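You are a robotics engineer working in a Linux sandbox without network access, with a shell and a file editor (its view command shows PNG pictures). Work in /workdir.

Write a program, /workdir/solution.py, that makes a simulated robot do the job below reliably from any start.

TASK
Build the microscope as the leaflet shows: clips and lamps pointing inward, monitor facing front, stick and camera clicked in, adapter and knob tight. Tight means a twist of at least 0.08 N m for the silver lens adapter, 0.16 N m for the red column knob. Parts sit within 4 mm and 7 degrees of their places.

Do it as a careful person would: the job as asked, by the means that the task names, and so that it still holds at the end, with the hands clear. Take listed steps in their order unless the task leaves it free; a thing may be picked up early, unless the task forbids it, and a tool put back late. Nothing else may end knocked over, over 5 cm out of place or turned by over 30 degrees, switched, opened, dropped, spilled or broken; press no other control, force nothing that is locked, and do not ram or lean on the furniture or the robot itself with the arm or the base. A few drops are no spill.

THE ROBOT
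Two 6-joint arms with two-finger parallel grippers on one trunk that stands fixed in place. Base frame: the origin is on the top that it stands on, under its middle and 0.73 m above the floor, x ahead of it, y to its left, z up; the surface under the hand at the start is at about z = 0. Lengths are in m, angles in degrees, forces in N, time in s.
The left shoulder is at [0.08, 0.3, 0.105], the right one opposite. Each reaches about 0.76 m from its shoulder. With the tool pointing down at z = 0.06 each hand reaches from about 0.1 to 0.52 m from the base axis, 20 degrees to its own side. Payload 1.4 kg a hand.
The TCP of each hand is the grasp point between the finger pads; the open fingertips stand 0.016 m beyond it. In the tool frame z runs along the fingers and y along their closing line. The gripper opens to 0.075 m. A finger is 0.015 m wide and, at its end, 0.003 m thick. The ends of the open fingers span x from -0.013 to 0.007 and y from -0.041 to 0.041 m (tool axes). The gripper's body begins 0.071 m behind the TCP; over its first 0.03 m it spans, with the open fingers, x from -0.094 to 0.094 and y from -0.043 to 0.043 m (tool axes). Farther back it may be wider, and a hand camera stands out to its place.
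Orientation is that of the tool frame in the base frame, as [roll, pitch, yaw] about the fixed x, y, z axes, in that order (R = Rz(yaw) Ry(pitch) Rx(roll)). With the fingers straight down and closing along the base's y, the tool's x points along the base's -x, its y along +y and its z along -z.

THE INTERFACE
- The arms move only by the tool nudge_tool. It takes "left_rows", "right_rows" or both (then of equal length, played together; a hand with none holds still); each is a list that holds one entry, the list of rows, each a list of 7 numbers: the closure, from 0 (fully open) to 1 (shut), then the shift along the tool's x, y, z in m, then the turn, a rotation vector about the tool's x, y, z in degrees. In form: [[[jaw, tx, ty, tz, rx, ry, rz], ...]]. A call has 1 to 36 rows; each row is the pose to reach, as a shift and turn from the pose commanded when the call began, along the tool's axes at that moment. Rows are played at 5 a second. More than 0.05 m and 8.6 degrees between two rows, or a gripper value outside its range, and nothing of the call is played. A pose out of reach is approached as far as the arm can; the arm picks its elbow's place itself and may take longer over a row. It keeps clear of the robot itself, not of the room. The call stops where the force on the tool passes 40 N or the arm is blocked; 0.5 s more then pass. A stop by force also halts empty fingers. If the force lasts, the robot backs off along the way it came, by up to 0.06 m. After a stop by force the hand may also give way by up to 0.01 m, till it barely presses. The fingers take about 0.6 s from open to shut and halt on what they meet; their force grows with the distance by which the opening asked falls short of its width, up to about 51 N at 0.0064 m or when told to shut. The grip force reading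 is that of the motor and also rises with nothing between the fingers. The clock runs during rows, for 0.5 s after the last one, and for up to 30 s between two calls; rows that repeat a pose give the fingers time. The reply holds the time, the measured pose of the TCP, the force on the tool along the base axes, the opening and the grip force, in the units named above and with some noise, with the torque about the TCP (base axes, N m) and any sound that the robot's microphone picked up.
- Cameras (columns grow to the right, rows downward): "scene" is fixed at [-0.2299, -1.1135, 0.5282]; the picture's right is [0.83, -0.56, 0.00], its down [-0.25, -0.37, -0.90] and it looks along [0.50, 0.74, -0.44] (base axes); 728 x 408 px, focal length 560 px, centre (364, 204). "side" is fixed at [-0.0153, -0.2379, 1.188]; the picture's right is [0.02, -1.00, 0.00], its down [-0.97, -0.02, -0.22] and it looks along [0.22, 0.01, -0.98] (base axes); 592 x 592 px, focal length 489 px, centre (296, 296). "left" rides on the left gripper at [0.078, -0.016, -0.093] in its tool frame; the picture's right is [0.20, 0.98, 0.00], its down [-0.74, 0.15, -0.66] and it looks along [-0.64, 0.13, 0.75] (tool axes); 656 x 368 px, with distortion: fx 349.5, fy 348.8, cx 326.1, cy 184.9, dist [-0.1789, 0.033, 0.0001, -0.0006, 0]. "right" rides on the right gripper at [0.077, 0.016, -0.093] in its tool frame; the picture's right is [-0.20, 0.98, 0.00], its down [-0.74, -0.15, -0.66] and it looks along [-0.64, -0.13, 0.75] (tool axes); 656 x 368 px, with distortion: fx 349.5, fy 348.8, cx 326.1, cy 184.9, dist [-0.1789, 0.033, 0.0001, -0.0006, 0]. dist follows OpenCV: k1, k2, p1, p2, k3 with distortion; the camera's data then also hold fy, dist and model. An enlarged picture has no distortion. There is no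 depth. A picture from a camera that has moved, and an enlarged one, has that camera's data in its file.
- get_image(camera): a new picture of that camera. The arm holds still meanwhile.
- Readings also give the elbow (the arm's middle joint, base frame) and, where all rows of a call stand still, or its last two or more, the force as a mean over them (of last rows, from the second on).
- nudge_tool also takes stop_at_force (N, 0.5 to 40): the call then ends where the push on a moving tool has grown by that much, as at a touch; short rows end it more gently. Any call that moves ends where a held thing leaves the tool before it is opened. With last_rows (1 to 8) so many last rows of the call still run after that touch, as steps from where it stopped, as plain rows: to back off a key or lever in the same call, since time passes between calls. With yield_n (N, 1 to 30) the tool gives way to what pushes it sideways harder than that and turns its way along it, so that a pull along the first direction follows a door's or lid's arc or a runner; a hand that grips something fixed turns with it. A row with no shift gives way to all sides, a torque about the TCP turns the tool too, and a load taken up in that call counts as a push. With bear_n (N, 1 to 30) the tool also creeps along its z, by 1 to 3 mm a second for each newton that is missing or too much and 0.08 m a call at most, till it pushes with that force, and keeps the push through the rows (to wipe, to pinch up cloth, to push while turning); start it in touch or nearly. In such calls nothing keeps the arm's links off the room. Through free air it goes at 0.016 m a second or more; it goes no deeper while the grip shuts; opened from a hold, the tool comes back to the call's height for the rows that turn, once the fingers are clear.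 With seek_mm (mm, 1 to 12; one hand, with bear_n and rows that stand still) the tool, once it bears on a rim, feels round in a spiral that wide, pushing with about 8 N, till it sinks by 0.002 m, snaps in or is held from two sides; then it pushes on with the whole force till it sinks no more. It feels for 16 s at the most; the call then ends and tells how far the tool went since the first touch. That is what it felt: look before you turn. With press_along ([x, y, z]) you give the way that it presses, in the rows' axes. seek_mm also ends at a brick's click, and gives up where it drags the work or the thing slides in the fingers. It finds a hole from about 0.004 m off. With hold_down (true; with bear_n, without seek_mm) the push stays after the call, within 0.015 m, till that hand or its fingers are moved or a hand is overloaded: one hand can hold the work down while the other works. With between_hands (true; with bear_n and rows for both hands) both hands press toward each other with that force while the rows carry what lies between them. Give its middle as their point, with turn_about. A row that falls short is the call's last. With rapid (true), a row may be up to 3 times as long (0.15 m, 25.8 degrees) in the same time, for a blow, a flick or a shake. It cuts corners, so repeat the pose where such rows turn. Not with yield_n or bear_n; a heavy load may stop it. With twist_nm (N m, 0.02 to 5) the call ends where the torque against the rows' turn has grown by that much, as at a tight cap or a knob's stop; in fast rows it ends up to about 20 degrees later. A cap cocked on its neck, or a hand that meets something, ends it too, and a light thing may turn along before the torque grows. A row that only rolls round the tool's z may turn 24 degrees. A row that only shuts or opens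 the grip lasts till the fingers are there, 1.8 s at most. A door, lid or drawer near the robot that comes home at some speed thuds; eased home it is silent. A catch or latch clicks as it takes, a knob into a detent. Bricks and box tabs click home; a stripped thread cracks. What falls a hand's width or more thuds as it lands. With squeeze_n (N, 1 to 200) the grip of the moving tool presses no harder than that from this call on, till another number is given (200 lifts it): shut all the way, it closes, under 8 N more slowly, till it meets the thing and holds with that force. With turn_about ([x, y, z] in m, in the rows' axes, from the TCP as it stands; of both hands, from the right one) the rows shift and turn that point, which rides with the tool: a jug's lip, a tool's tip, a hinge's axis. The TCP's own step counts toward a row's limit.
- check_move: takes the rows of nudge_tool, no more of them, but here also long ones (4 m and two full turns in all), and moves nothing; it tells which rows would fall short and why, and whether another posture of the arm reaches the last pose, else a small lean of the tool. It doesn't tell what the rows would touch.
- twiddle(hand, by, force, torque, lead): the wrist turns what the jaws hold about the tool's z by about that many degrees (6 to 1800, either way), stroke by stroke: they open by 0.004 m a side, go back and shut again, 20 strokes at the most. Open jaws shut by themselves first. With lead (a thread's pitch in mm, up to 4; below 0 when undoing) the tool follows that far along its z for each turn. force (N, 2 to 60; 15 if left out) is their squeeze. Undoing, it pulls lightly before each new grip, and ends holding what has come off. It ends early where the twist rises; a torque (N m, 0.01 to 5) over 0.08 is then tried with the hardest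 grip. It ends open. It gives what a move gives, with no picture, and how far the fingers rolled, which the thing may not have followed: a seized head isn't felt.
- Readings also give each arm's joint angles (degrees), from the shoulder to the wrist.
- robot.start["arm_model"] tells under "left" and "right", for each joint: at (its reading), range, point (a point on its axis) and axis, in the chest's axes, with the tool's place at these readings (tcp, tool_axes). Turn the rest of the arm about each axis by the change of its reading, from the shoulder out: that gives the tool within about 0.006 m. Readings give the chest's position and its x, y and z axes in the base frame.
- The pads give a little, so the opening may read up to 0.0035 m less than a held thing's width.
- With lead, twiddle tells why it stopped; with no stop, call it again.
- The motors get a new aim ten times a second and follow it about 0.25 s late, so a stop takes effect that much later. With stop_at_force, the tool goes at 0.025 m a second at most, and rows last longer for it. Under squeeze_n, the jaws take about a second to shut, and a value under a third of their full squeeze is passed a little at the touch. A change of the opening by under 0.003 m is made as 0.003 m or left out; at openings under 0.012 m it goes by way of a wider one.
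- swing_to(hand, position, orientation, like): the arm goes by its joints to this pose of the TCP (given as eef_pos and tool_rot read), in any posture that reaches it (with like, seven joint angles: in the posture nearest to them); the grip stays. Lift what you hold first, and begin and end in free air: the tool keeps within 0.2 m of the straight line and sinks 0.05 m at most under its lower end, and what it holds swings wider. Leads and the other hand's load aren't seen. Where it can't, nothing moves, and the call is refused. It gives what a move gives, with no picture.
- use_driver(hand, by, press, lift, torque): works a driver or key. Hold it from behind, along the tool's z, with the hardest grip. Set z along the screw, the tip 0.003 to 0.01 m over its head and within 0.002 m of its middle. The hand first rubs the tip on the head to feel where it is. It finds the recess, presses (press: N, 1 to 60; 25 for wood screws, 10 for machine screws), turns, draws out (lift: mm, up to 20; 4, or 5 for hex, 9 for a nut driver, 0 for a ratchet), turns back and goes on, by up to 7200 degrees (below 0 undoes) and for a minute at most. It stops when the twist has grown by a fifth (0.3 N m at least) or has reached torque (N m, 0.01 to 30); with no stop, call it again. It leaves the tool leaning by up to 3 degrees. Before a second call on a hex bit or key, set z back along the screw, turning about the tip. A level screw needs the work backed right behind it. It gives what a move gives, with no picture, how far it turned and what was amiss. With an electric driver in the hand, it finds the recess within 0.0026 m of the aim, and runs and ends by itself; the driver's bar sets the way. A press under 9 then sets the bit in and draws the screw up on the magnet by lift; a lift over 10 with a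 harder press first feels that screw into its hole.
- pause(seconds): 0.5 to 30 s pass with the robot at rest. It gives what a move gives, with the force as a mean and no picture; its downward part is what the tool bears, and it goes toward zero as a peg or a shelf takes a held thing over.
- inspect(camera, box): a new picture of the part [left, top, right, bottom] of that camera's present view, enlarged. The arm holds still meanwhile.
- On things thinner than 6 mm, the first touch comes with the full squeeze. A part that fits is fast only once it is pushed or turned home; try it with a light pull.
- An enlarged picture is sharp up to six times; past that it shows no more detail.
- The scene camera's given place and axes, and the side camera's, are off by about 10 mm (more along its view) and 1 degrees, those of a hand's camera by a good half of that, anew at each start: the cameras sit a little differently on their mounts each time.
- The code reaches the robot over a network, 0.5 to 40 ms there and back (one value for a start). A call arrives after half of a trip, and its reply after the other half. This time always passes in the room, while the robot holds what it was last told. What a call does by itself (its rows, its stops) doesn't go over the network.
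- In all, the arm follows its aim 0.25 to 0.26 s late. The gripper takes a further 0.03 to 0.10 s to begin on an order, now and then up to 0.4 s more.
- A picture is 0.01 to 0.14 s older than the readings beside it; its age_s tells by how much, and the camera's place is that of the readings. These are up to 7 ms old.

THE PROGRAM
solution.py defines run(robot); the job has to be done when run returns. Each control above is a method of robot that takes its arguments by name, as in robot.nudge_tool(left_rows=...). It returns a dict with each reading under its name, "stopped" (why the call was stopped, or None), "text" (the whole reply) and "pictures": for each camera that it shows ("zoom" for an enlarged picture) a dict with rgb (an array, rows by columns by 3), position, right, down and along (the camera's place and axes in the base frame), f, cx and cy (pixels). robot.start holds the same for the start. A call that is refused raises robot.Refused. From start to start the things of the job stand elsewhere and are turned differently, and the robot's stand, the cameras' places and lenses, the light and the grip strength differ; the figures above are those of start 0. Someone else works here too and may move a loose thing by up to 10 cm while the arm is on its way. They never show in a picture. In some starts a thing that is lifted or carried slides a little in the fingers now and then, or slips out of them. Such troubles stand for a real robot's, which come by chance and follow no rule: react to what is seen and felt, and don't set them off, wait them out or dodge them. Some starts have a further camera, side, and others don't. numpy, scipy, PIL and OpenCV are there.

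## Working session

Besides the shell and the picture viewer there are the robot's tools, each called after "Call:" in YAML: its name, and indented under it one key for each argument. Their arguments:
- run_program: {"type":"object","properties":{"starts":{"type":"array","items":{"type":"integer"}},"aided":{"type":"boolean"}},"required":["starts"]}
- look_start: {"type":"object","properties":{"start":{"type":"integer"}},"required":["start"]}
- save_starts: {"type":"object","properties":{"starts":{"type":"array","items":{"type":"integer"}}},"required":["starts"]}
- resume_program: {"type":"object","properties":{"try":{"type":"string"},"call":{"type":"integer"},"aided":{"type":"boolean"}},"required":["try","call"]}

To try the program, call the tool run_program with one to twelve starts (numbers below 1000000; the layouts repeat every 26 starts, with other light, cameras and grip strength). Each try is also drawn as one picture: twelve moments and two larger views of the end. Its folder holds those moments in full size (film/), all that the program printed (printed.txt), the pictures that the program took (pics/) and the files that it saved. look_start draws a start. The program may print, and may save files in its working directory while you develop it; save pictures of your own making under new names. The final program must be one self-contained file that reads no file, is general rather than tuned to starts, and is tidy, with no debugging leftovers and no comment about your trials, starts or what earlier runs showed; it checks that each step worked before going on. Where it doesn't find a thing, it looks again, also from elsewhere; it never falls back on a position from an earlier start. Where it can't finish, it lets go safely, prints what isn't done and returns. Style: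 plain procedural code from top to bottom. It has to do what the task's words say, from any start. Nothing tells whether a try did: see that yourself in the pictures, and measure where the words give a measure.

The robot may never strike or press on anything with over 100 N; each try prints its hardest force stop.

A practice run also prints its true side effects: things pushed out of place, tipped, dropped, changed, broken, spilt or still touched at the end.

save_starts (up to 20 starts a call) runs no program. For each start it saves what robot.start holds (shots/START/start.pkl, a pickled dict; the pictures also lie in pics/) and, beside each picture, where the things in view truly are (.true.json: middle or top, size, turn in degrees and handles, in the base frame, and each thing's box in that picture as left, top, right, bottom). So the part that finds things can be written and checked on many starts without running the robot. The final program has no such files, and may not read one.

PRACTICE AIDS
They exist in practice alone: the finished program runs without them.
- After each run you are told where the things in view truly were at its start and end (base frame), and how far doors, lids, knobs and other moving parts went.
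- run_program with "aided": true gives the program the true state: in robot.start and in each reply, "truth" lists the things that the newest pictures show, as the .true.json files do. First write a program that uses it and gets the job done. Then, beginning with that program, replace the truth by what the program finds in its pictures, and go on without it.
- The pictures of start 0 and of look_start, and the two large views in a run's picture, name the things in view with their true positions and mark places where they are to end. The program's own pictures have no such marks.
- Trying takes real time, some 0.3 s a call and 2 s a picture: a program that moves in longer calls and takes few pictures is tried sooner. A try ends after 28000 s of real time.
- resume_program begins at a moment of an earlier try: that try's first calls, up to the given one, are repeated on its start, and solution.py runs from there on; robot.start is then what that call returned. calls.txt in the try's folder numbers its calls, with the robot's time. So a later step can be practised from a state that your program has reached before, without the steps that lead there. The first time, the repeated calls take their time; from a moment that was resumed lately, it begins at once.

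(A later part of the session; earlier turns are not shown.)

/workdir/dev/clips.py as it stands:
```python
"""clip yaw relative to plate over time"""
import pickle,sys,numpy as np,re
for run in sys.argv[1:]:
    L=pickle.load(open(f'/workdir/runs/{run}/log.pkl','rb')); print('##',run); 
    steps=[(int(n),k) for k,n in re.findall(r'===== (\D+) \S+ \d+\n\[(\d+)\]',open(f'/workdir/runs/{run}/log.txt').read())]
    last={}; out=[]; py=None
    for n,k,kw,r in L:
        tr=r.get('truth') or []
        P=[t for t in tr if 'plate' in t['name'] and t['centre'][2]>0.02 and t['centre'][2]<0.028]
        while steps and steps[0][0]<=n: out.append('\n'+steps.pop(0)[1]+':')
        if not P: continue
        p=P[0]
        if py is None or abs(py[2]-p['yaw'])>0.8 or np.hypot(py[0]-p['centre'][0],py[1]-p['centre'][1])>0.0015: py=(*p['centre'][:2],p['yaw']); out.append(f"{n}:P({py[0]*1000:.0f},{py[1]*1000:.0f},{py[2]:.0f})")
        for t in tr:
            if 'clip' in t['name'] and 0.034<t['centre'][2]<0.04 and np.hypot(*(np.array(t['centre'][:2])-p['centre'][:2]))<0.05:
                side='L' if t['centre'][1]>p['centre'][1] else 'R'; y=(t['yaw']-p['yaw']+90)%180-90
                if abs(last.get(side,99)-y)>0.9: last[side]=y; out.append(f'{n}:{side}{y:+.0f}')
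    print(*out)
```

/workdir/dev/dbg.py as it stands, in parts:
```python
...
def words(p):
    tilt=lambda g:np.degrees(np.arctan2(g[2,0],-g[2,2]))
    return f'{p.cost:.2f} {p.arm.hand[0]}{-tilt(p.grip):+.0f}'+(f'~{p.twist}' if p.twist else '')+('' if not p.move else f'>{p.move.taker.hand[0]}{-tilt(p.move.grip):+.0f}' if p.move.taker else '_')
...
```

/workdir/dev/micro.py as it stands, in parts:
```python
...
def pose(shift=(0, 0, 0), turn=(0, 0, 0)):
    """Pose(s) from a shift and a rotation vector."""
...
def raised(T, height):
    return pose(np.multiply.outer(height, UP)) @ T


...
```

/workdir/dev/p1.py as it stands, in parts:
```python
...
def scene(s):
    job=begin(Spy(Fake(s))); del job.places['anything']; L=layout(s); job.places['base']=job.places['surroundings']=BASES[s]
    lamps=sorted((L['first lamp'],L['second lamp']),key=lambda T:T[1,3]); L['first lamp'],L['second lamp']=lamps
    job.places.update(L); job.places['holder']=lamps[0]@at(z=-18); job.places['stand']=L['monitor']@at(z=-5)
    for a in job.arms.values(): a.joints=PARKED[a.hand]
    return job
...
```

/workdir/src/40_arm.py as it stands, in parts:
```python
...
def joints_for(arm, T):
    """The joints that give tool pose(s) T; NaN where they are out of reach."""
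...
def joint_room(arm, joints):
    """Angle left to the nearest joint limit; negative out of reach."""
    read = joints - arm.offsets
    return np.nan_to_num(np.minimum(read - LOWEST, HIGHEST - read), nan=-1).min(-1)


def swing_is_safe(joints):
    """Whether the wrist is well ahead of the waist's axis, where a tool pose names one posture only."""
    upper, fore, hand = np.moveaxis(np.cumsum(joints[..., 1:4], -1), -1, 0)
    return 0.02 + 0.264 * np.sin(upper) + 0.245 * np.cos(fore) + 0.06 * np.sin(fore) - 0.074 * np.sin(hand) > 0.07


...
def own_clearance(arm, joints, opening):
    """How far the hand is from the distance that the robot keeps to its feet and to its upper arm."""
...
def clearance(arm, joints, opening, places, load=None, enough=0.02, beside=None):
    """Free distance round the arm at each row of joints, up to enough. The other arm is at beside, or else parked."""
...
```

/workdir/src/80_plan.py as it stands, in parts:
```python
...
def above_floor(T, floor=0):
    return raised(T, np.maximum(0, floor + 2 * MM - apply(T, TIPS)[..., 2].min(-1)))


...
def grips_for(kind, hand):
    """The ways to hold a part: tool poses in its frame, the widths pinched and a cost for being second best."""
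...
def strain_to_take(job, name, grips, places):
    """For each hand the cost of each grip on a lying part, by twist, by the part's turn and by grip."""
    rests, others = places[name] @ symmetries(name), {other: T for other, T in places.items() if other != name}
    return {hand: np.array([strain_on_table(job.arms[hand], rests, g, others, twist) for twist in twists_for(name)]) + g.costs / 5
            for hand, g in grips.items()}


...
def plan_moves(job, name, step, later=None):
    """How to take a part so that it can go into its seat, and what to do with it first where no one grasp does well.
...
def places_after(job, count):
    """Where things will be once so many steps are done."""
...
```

View /workdir/runs/028_start20/film.png

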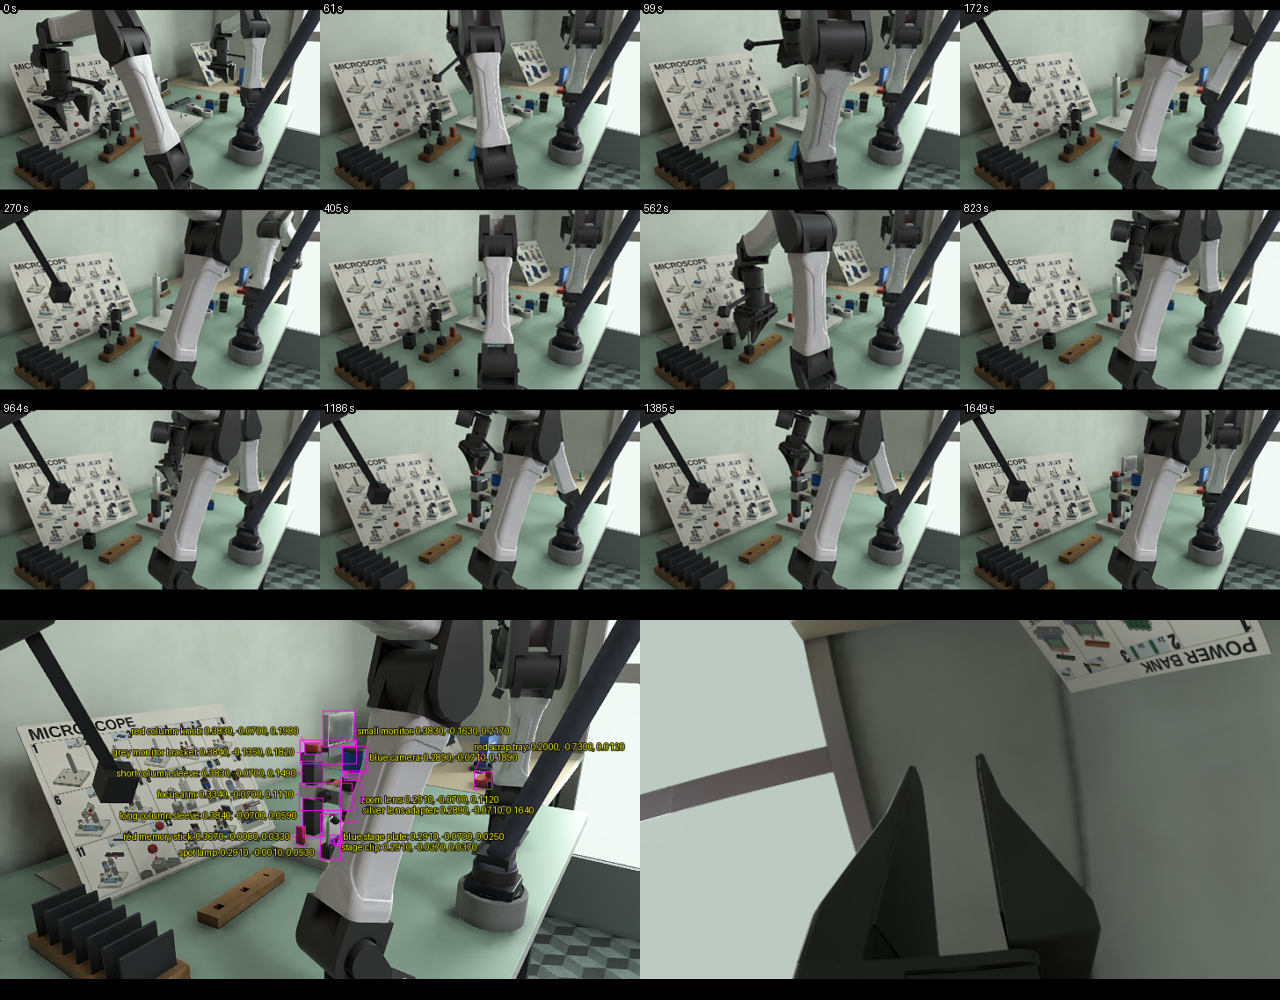

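```bash
cd /workdir; cat runs/028_start20/printed.txt | tail -30; python3 dev/clips.py 028_start20 028_start4 028_start1 028_start5 | cut -c1-200; cat dev/sub.py dev/lay.py dev/fake.py dev/show.sh
```

```text
base [314.59 -69.8    0.     0.     0.    -0.05]
[124] >> Fitting the plate: the arm met something on its way.
[135] found again plate [221. 126.   0.  -0.   0. -63.] err=[-0.4 -0.4  0.1] tilt=[0.1 0.1] yaw=0.1
[600] >> Fitting the short sleeve: the short sleeve is not where it was.
[610] found again short sleeve [429. 236.  -1.  -0.   0.  26.] err=[-0.3  1.8 -0.6] tilt=[0. 0.] yaw=0.7
[985] >> The microscope is built.
real s 2296 in calls 2136 cpu 132 MB 563
## 028_start20

plate: 160:P(290,-70,-91) 
clip: 190:L+0 
clip: 213:R+1 214:R+0 
stick: 
lamp: 
lamp: 
long sleeve: 
focus arm: 
lens: 
adapter: 461:P(290,-70,-90) 461:L-2 474:L-1 484:R-1 500:R+0 
camera: 
short sleeve: 
bracket: 
knob: 
monitor:
## 028_start4

plate: 136:P(240,-320,89) 
clip: 159:L-1 163:L+0 
clip: 187:R+3 
stick: 
lamp: 
lamp: 
long sleeve: 
focus arm: 
lens: 
adapter: 476:P(240,-321,90) 476:L-1 476:R+2 482:L-2 490:L-3 490:R+4 498:L-4 498:R+5 500:R+4 514:L-3 514:R+5 516:R+6 584:R+7 
camera: 
short sleeve: 
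bracket: 765:L-4 767:R+6 
knob: 
monitor:
## 028_start1

plate: 142:P(240,180,-91) 
clip: 171:L+0 
clip: 203:R+0 208:P(240,180,-90) 208:L-1 208:R-1 209:R+22 
stick: 
lamp: 
lamp: 
long sleeve: 
focus arm: 
lens: 
adapter: 968:L-2 983:L-1 984:L-2 984:R+23 
camera: 
short sleeve: 
bracket: 
knob: 
monitor:
## 028_start5

plate: 136:P(290,-270,-91) 
clip: 161:L-1 164:P(290,-270,-90) 164:L-2 
clip: 188:R-3 
stick: 
lamp: 
lamp: 
long sleeve: 
focus arm: 
lens: 
adapter: 446:R-2 454:L-3 454:R-3 466:L-4 466:R-2 
camera: 547:P(293,-269,-90) 547:L-9 547:R+1 548:L-11 
short sleeve: 
bracket:
def sub(p,*pairs):
    p='/workdir/'+p; s=open(p).read()
    for a,b in pairs:
        assert a in s,(p,a); s=s.replace(a,b)
    open(p,'w').write(s)
def between(p,a,b,new):
    """replace text from marker a up to (not including) marker b"""
    p='/workdir/'+p; s=open(p).read(); i=s.index(a); j=s.index(b,i+1) if b else len(s)
    open(p,'w').write(s[:i]+new+s[j:])
from dbg import *
import json,glob
from fake import Fake
def layout(s):
    truth=[]
    for f in glob.glob(f'/workdir/shots/{s}/pics/*.true.json'):
        T=json.load(open(f)); truth+=T if isinstance(T,list) else T['things']
    out={}
    for k,(nm,dy,off) in TRUE.items():
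        c=[]
        for t in truth:
            if t['name']==nm:
                T=pose(t['centre'],(t['yaw']+dy)*DEG*UP)@at(*off)
                if all(np.linalg.norm(T[:3,3]-U[:3,3])>0.01 for U in c): c.append(T)
        for T,pre in zip(c,('first ','second ') if k in('clip','lamp') else ('',)): out[pre+k]=T
    return out
if __name__=='__main__':
    L0=layout(0); B0=np.array([0.2659,-0.321])
    for s in range(26):
        L=layout(s); d=np.array([L[k][:2,3]-L0[k][:2,3] for k in L if k in L0 and 'clip' not in k and 'lamp' not in k])
        print(s,len(L),((B0+np.median(d,0))*1000).round(),(np.abs(d-np.median(d,0)).max(0)*1000).round(),[k for k in L0 if k not in L], {k:round(vec(L[k])[5]) for k in ('stick','first lamp','monitor','bracket','focus arm') if k in L})
from dbg import *
class Fake:
    Refused=Exception
    def __init__(s,n):
        s.start=pickle.load(open(f'/workdir/shots/{n}/start.pkl','rb')); s.r=dict(s.start)
    def nudge_tool(s,**kw):
        for h in SHOULDERS:
            if h+'_rows' in kw:
                rows=np.array(kw[h+'_rows'][0]); T=pose(rows[:,1:4],rows[:,4:]*DEG); D=to_vector(inv(np.concatenate([[np.eye(4)],T[:-1]]))@T)
                assert len(rows)<=36 and np.linalg.norm(D[:,:3],axis=1).max()<0.05 and np.linalg.norm(D[:,3:],axis=1).max()<8.6*DEG,D
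                T=read_pose(s.r,h)@T[-1]; s.r[h+'_eef_pos']=T[:3,3]; s.r[h+'_tool_rot']=Rotation.from_matrix(T[:3,:3]).as_euler('xyz',degrees=True); s.r[h+'_opening']=0.075*(1-rows[-1,0])
        return dict(s.r,text='')
if __name__=='__main__':
  for n in (0,1,5,20):
    job=begin(Spy(Fake(n))); t=time.time()
    for arm in job.arms.values(): rise(arm)
    for arm in job.arms.values():
        make_room(arm); o=viewpoints(arm,np.array([0.35,0.1*np.sign(SHOULDERS[arm.hand][1]),0]),0.35,0.55); travel(arm,o[0]); print(len(o),time.time()-t)
    for y in (-0.25,0.1,-0.08):
        arm=nearer_arm(job,np.array([0.28,y,0])); print(arm.hand,len(viewpoints(arm,np.array([0.28,y,0]),0.3,0.48)))
    del job.places['anything']; job.places['base']=job.places['surroundings']=job.places['loose parts']=at(260,-310)
    for arm in job.arms.values():
        make_room(arm); o=viewpoints(arm,np.array([0.27,-0.31,0.04]),0.24,0.44); print(arm.hand,len(o),o.std(0)/DEG,time.time()-t)
        for q in o[:5]: travel(arm,q)
    print(time.time()-t,job.robot.n)
#!/bin/bash
awk -v a=$2 -v b=$3 'match($0,/\[[0-9]+\]/){n=substr($0,RSTART+1,RLENGTH-2)+0} n>=a&&n<=b' /workdir/runs/$1/log.txt | sed 's/^ *//' | tr -s ' ' | cut -c1-170
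```

```bash
cd /workdir; grep -n ">>" runs/028_start*/log.txt | cut -c1-170; grep -n "=====" runs/028_start1/log.txt; sh dev/show.sh 028_start1 211 250 | head -70
```

```text
runs/028_start1/log.txt:269:[428] >> Fitting the stick: the arm met something on its way.
runs/028_start1/log.txt:375:[494] >> Fitting the stick: the arm met something on its way.
runs/028_start1/log.txt:597:[638] >> Fitting the stick: the stick does not go in.
runs/028_start1/log.txt:1878:[1412] >> The microscope is built.
runs/028_start20/log.txt:65:[124] >> Fitting the plate: the arm met something on its way.
runs/028_start20/log.txt:501:[600] >> Fitting the short sleeve: the short sleeve is not where it was.
runs/028_start20/log.txt:772:[985] >> The microscope is built.
runs/028_start4/log.txt:311:[362] >> Fitting the focus arm: no free way was found.
runs/028_start4/log.txt:602:[712] >> Fitting the bracket: the arm met something on its way.
runs/028_start4/log.txt:838:[1032] >> The microscope is built.
runs/028_start5/log.txt:456:[553] >> Fitting the short sleeve: the short sleeve is not where it was.
runs/028_start5/log.txt:515:[611] >> Fitting the bracket: the arm met something on its way.
runs/028_start5/log.txt:537:[621] >> Fitting the bracket: no grasp leads the bracket to its seat.
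runs/028_start5/log.txt:556:[622] >> Fitting the bracket: no grasp leads the bracket to its seat.
runs/028_start5/log.txt:575:[623] >> Fitting the bracket: no grasp leads the bracket to its seat.
runs/028_start5/log.txt:594:[624] >> Fitting the bracket: no grasp leads the bracket to its seat.
runs/028_start5/log.txt:613:[625] >> Fitting the bracket: no grasp leads the bracket to its seat.
runs/028_start5/log.txt:632:[626] >> Fitting the bracket: no grasp leads the bracket to its seat.
runs/028_start5/log.txt:651:[627] >> Fitting the bracket: no grasp leads the bracket to its seat.
runs/028_start5/log.txt:669:[628] >> Stopped: the bracket could not be fitted. Not fitted: bracket, knob, monitor.
60:===== plate 265.5 294
87:===== clip 333.4 358
117:===== clip 372.7 405
147:===== stick 414.1 462
835:===== lamp 1195.6 1633
885:===== lamp 1233.1 1676
935:===== long sleeve 1272.0 1720
982:===== focus arm 1325.5 1786
1049:===== lens 1387.2 1877
1098:===== adapter 1426.9 1925
1314:===== camera 1634.1 2260
1371:===== short sleeve 1673.8 2310
1423:===== bracket 1723.0 2385
1470:===== knob 1760.2 2437
1812:===== monitor 2132.6 3010
[211] l second clip 0.46 d=[-0.3 0.2 0. -0.1 -0. -0. ] err=[ 0.7 -0.8 -0. ] tilt=[0.1 0.1] yaw=-21.9
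[211] l second clip 0.48 d=[-0.6 0.2 -0.2 -0. 0.1 -1.6] err=[ 0.7 -1. -0.2] tilt=[0.1 0.2] yaw=-23.4
[211] on parent second clip [-0.3 0.2 0. -0.1 -0. -0. ]
[211] GAP second clip 0.14 err=[ 0.5 -0.8 -0. ] tilt=[0. 0.] yaw=-22.0
===== stick 414.1 462
[211] saved before3
[211] PLAN stick 0.06 l+48
[214] l stick 0.57 d=[-0.4 2.7 0.5 -0. -0. -0.4] err=[ 0.7 1. -0.5] tilt=[-0.1 0. ] yaw=-0.5
[216] l stick 0.66 d=[-1.2 -0.3 -0.1 -0. -0. 4.7] err=[-0.4 0.4 -0.6] tilt=[-0.1 0. ] yaw=4.2
[219] l stick 0.31 d=[-1.1 0.1 0.4 0. 0.3 -0. ] err=[-0.6 -1.4 -0.2] tilt=[0.1 0.4] yaw=-0.7
[219] l stick 0.37 d=[-4.6 0.2 0.6 0. 3.5 -0. ] err=[-4. -2.4 0. ] tilt=[3.1 1.4] yaw=-0.8
[219] load True [ 0.4 0.1 -1. -0. 0.3 0. ]
[219] close_on l tool [313.19 397. 40.6 ] q [ 24. -29. 67. -85. 4. 4.] F [-1.2, 0.8, 1.0] M [-0.02, 0.03, -0.08] open 8.1 t 426.3
[221] l stick 0.39 d=[ 0. 0.2 -0.2 0. 0.1 -0. ] err=[-1.1 -0.6 -0.3] tilt=[1.6 1.2] yaw=-0.8
[221] l stick 0.39 d=[-0.1 0.2 -0.2 0. 0.9 -0. ] err=[-1.3 -0.6 -0.4] tilt=[2.4 1.4] yaw=-0.8
[221] load True [ 0.5 0.2 -0.8 0. 0.4 0. ]
[221] saved held3
[223] l stick 0.33 d=[ 0. 0.2 0.3 0. 0. -0. ] err=[-1. -0.1 -0.4] tilt=[-0.7 -1. ] yaw=-1.0
[223] l stick 0.43 d=[ 0.9 0.2 1. 0. -6.3 -0. ] err=[-0.1 -0.1 0.2] tilt=[-7. -1.2] yaw=-1.1
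[223] load True [-0. 0.2 -0. -0. -0. 0. ]
[224] l base 0.37 d=[-0.4 0.1 -0.6 0.2 0.2 -0.1] 
[232] l stick 0.43 d=[-1.5 0.2 -0. 0. 0.1 -0. ] err=[-3.5 -2.8 -2.4] tilt=[-0.7 -0.8] yaw=-0.8
[232] l stick 0.43 d=[-1.6 0.1 -0. 0. 0.1 -0. ] err=[-3.6 -2.8 -2.4] tilt=[-0.7 -0.8] yaw=-0.8
[232] load True [ 1.1 0.2 -0.9 -0. 0.1 0. ]
[233] l base 0.29 d=[-0.4 -2.4 -1. -0.2 0.1 -0.2] 
[241] l stick 0.39 d=[-0.2 0.1 -0.1 0. 0. -0. ] err=[-4.5 -1.9 -4. ] tilt=[-0.9 2.7] yaw=-0.4
[241] l stick 0.39 d=[-0.2 0.1 -0.1 0. 0. -0. ] err=[-4.5 -1.9 -4. ] tilt=[-0.9 2.7] yaw=-0.4
[241] load True [ 1.3 0.1 -1. -0. 0.1 0. ]
[242] l base 0.30 d=[-0.3 -1.7 -0.3 -0.1 0.1 -0.2] 
[250] l stick 0.44 d=[ 0.3 0.1 0.2 0. -0. -0. ] err=[-5.8 3.1 -3.7] tilt=[-0.6 1.2] yaw=0.4
[250] l stick 0.44 d=[ 0.3 0.1 0.2 0. -0. -0. ] err=[-5.8 3.1 -3.7] tilt=[-0.6 1.2] yaw=0.4
[250] load True [ 1. 0.1 -0.9 -0. 0. 0. ]
```

```bash
cd /workdir/dev; cat > w5.py <<'E'
from p1 import *
job=scene(10)
name=min(('first clip','second clip'),key=lambda n:np.linalg.norm(job.places[n][:2,3]-SHOULDERS['left'][:2]))
places=places_after(job,1); others={k:v for k,v in places.items() if k!=name}
print(vec(places[name]))
for arm in job.arms.values():
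  for op in (31,25,21):
    res=[]
    for az in range(0,360,5):
      for tilt in range(-102,103,3):
        res.append((az,tilt))
    res=np.array(res); G=np.array([at(0,0,13,a-90)@pose(turn=(0,t*DEG,0))@FINGERS_DOWN@pose(-PAD) for a,t in res])
    T=above_floor(places[name]@G); q=joints_for(arm,T); ok=np.flatnonzero((joint_room(arm,q)>0)&swing_is_safe(q))
    c=clearance(arm,q[ok],op,others,enough=0.01); 
    for b in np.argsort(-c)[:4]:
        t=T[ok[b]]; way=joints_for(arm,np.concatenate([t@BACK,raised(t,0.03*np.array([.3,.6,1]))]))
        print(arm.hand,op,res[ok[b]],f'{c[b]*1000:.1f}',(q[ok[b]]/DEG).round(),'room',(joint_room(arm,way)/DEG).round(),'own',(own_clearance(arm,way,op)*1000).round(),'all',(clearance(arm,way,op,others)*1000).round(),swing_is_safe(way)*1)
E
python3 w5.py
```

```text
[121.2 244.4   0.   -0.   -0.  -91. ]
left 31 [160  39] 2.7 [-29.  16.  44. -21.   5.  -6.] room [18. 14. 10. 15. 13. 10.] own [ 3.  8. 13.  2.  2.  3.] all [ 3.  8. 13.  2.  2.  3.] [1 1 1 1 1 1]
left 31 [165  36] 1.8 [-26.  12.  46. -22.   6.  -8.] room [19. 15. 11. 17. 14. 11.] own [ 2.  8. 13.  2.  2.  2.] all [ 2.  8. 11.  2.  2.  2.] [1 1 1 1 1 1]
left 31 [165  33] 1.6 [-26.   8.  47. -23.   6.  -9.] room [20. 16. 12. 18. 15. 12.] own [ 2.  6. 11.  2.  2.  2.] all [ 2.  6. 11.  2.  2.  2.] [1 1 1 1 1 1]
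left 31 [165  39] 1.1 [-26.  15.  44. -21.   6.  -8.] room [18. 14. 10. 16. 13. 10.] own [ 2. 10. 15.  2.  2.  2.] all [1. 7. 3. 2. 2. 2.] [1 1 1 1 1 1]
left 25 [160  39] 2.7 [-29.  16.  44. -21.   5.  -6.] room [18. 14. 10. 15. 13. 10.] own [ 3.  8. 13.  2.  2.  3.] all [ 3.  8. 13.  2.  2.  3.] [1 1 1 1 1 1]
left 25 [165  36] 2.6 [-26.  12.  46. -22.   6.  -8.] room [19. 15. 11. 17. 14. 11.] own [ 3.  8. 13.  3.  3.  3.] all [ 3.  8. 11.  3.  3.  3.] [1 1 1 1 1 1]
left 25 [165  33] 1.8 [-26.   8.  47. -23.   6.  -9.] room [20. 16. 12. 18. 15. 12.] own [ 2.  6. 11.  2.  2.  2.] all [ 2.  6. 11.  2.  2.  2.] [1 1 1 1 1 1]
left 25 [170  36] 1.6 [-23.  11.  46. -22.   7. -10.] room [19. 15. 11. 17. 15. 11.] own [ 2. 11. 16.  1.  1.  1.] all [ 2. 11.  6.  1.  1.  1.] [1 1 1 1 1 1]
left 21 [165  36] 3.2 [-26.  12.  46. -22.   6.  -8.] room [19. 15. 11. 17. 14. 11.] own [ 3.  8. 13.  3.  3.  3.] all [ 3.  8. 11.  3.  3.  3.] [1 1 1 1 1 1]
left 21 [160  39] 2.7 [-29.  16.  44. -21.   5.  -6.] room [18. 14. 10. 15. 13. 10.] own [ 3.  8. 13.  2.  2.  3.] all [ 3.  8. 13.  2.  2.  3.] [1 1 1 1 1 1]
left 21 [170  36] 2.4 [-23.  11.  46. -22.   7. -10.] room [19. 15. 11. 17. 15. 11.] own [ 2. 11. 16.  2.  2.  2.] all [ 2. 11.  6.  2.  2.  2.] [1 1 1 1 1 1]
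left 21 [170  33] 2.2 [-23.   8.  48. -23.   7. -10.] room [20. 16. 12. 18. 15. 12.] own [ 2.  9. 14.  2.  2.  2.] all [ 2.  9. 14.  2.  2.  2.] [1 1 1 1 1 1]
right 31 [150  36] 4.3 [ 69.  59. -37. -30. -35. 103.] room [14. 15. 17. 14. 14. 14.] own [ 6. 16. 27.  6.  6.  6.] all [ 4. 16. 20.  6.  6.  6.] [1 1 1 1 1 1]
right 31 [145  36] 4.3 [ 70.  55. -28. -38. -34. 109.] room [ 8.  9. 11.  8.  8.  8.] own [ 8. 18. 28.  8.  8.  8.] all [ 4. 15. 20.  8.  8.  8.] [1 1 1 1 1 1]
right 31 [140  36] 4.3 [ 70.  50. -20. -45. -33. 116.] room [1. 3. 4. 1. 1. 1.] own [ 9. 19. 29.  9.  9.  9.] all [ 4. 12. 20.  9.  9.  9.] [1 1 1 1 1 1]
right 31 [155  36] 4.3 [ 69.  66. -50. -20. -36.  97.] room [13. 10.  5. 11.  9.  5.] own [ 5. 15. 25.  5.  5.  5.] all [ 4. 15. 20.  5.  5.  5.] [1 1 1 1 1 1]
right 25 [150  36] 4.3 [ 69.  59. -37. -30. -35. 103.] room [14. 15. 17. 14. 14. 14.] own [ 6. 16. 27.  6.  6.  6.] all [ 4. 16. 20.  6.  6.  6.] [1 1 1 1 1 1]
right 25 [145  36] 4.3 [ 70.  55. -28. -38. -34. 109.] room [ 8.  9. 11.  8.  8.  8.] own [ 7. 17. 28.  7.  7.  7.] all [ 4. 14. 20.  7.  7.  7.] [1 1 1 1 1 1]
right 25 [140  36] 4.3 [ 70.  50. -20. -45. -33. 116.] room [1. 3. 4. 1. 1. 1.] own [ 9. 19. 29.  9.  9.  9.] all [ 4. 12. 20.  9.  9.  9.] [1 1 1 1 1 1]
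right 25 [155  36] 4.3 [ 69.  66. -50. -20. -36.  97.] room [13. 10.  5. 11.  9.  5.] own [ 5. 15. 25.  5.  5.  5.] all [ 4. 15. 20.  5.  5.  5.] [1 1 1 1 1 1]
right 21 [150  36] 4.3 [ 69.  59. -37. -30. -35. 103.] room [14. 15. 17. 14. 14. 14.] own [ 6. 16. 27.  6.  6.  6.] all [ 4. 16. 20.  6.  6.  6.] [1 1 1 1 1 1]
right 21 [145  36] 4.3 [ 70.  55. -28. -38. -34. 109.] room [ 8.  9. 11.  8.  8.  8.] own [ 7. 17. 28.  7.  7.  7.] all [ 4. 14. 20.  7.  7.  7.] [1 1 1 1 1 1]
right 21 [140  36] 4.3 [ 70.  50. -20. -45. -33. 116.] room [1. 3. 4. 1. 1. 1.] own [ 8. 18. 29.  8.  8.  8.] all [ 4. 13. 20.  8.  8.  8.] [1 1 1 1 1 1]
right 21 [155  36] 4.3 [ 69.  66. -50. -20. -36.  97.] room [13. 10.  5. 11.  9.  5.] own [ 5. 15. 25.  5.  5.  5.] all [ 4. 15. 20.  5.  5.  5.] [1 1 1 1 1 1]
```

```bash
cd /workdir/dev; cat > w6.py <<'E'
from p1 import *
job=scene(10)
name=min(('first clip','second clip'),key=lambda n:np.linalg.norm(job.places[n][:2,3]-SHOULDERS['left'][:2]))
job.places=places_after(job,1); job.done=['plate']
g=grips_for('clip','right'); az=np.degrees(np.arctan2(g.poses[:,1,1],g.poses[:,0,1])).round()%360; tilt=-np.degrees(np.arctan2(g.poses[:,2,0],-g.poses[:,2,2])).round()
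for a in np.unique(az): print(a,tilt[az==a].min(),tilt[az==a].max(),(az==a).sum())
t=strain_to_take(job,name,{h:grips_for('clip',h) for h in job.arms},job.places)
print({h:v.min() for h,v in t.items()})
print(words(plan_moves(job,name,LEAFLET[1])))
E
python3 w6.py; cd ..; ls runs/028_start1/fits | sed -n 95,125p
```

```text
30.0 -24.0 102.0 22
60.0 -42.0 102.0 25
90.0 -102.0 102.0 35
120.0 -42.0 102.0 25
150.0 -24.0 102.0 22
210.0 -66.0 84.0 26
240.0 -102.0 90.0 33
270.0 -102.0 102.0 35
300.0 -102.0 90.0 33
330.0 -66.0 84.0 26
{'left': np.float64(inf), 'right': np.float64(inf)}
inf l+102
0376_base.jpg
0384_stick.jpg
0385_base.jpg
0390_base.jpg
0391_stick.jpg
0405_stick.jpg
0406_base.jpg
0414_stick.jpg
0415_base.jpg
0423_stick.jpg
0424_base.jpg
0429_trouble.jpg
0431_stick.jpg
0432_base.jpg
0440_stick.jpg
0441_base.jpg
0449_stick.jpg
0450_base.jpg
0458_stick.jpg
0459_base.jpg
0472_stick.jpg
0473_base.jpg
0481_stick.jpg
0482_base.jpg
0490_stick.jpg
0491_base.jpg
0495_trouble.jpg
0497_stick.jpg
0498_holder.jpg
0506_stick.jpg
0507_holder.jpg
```

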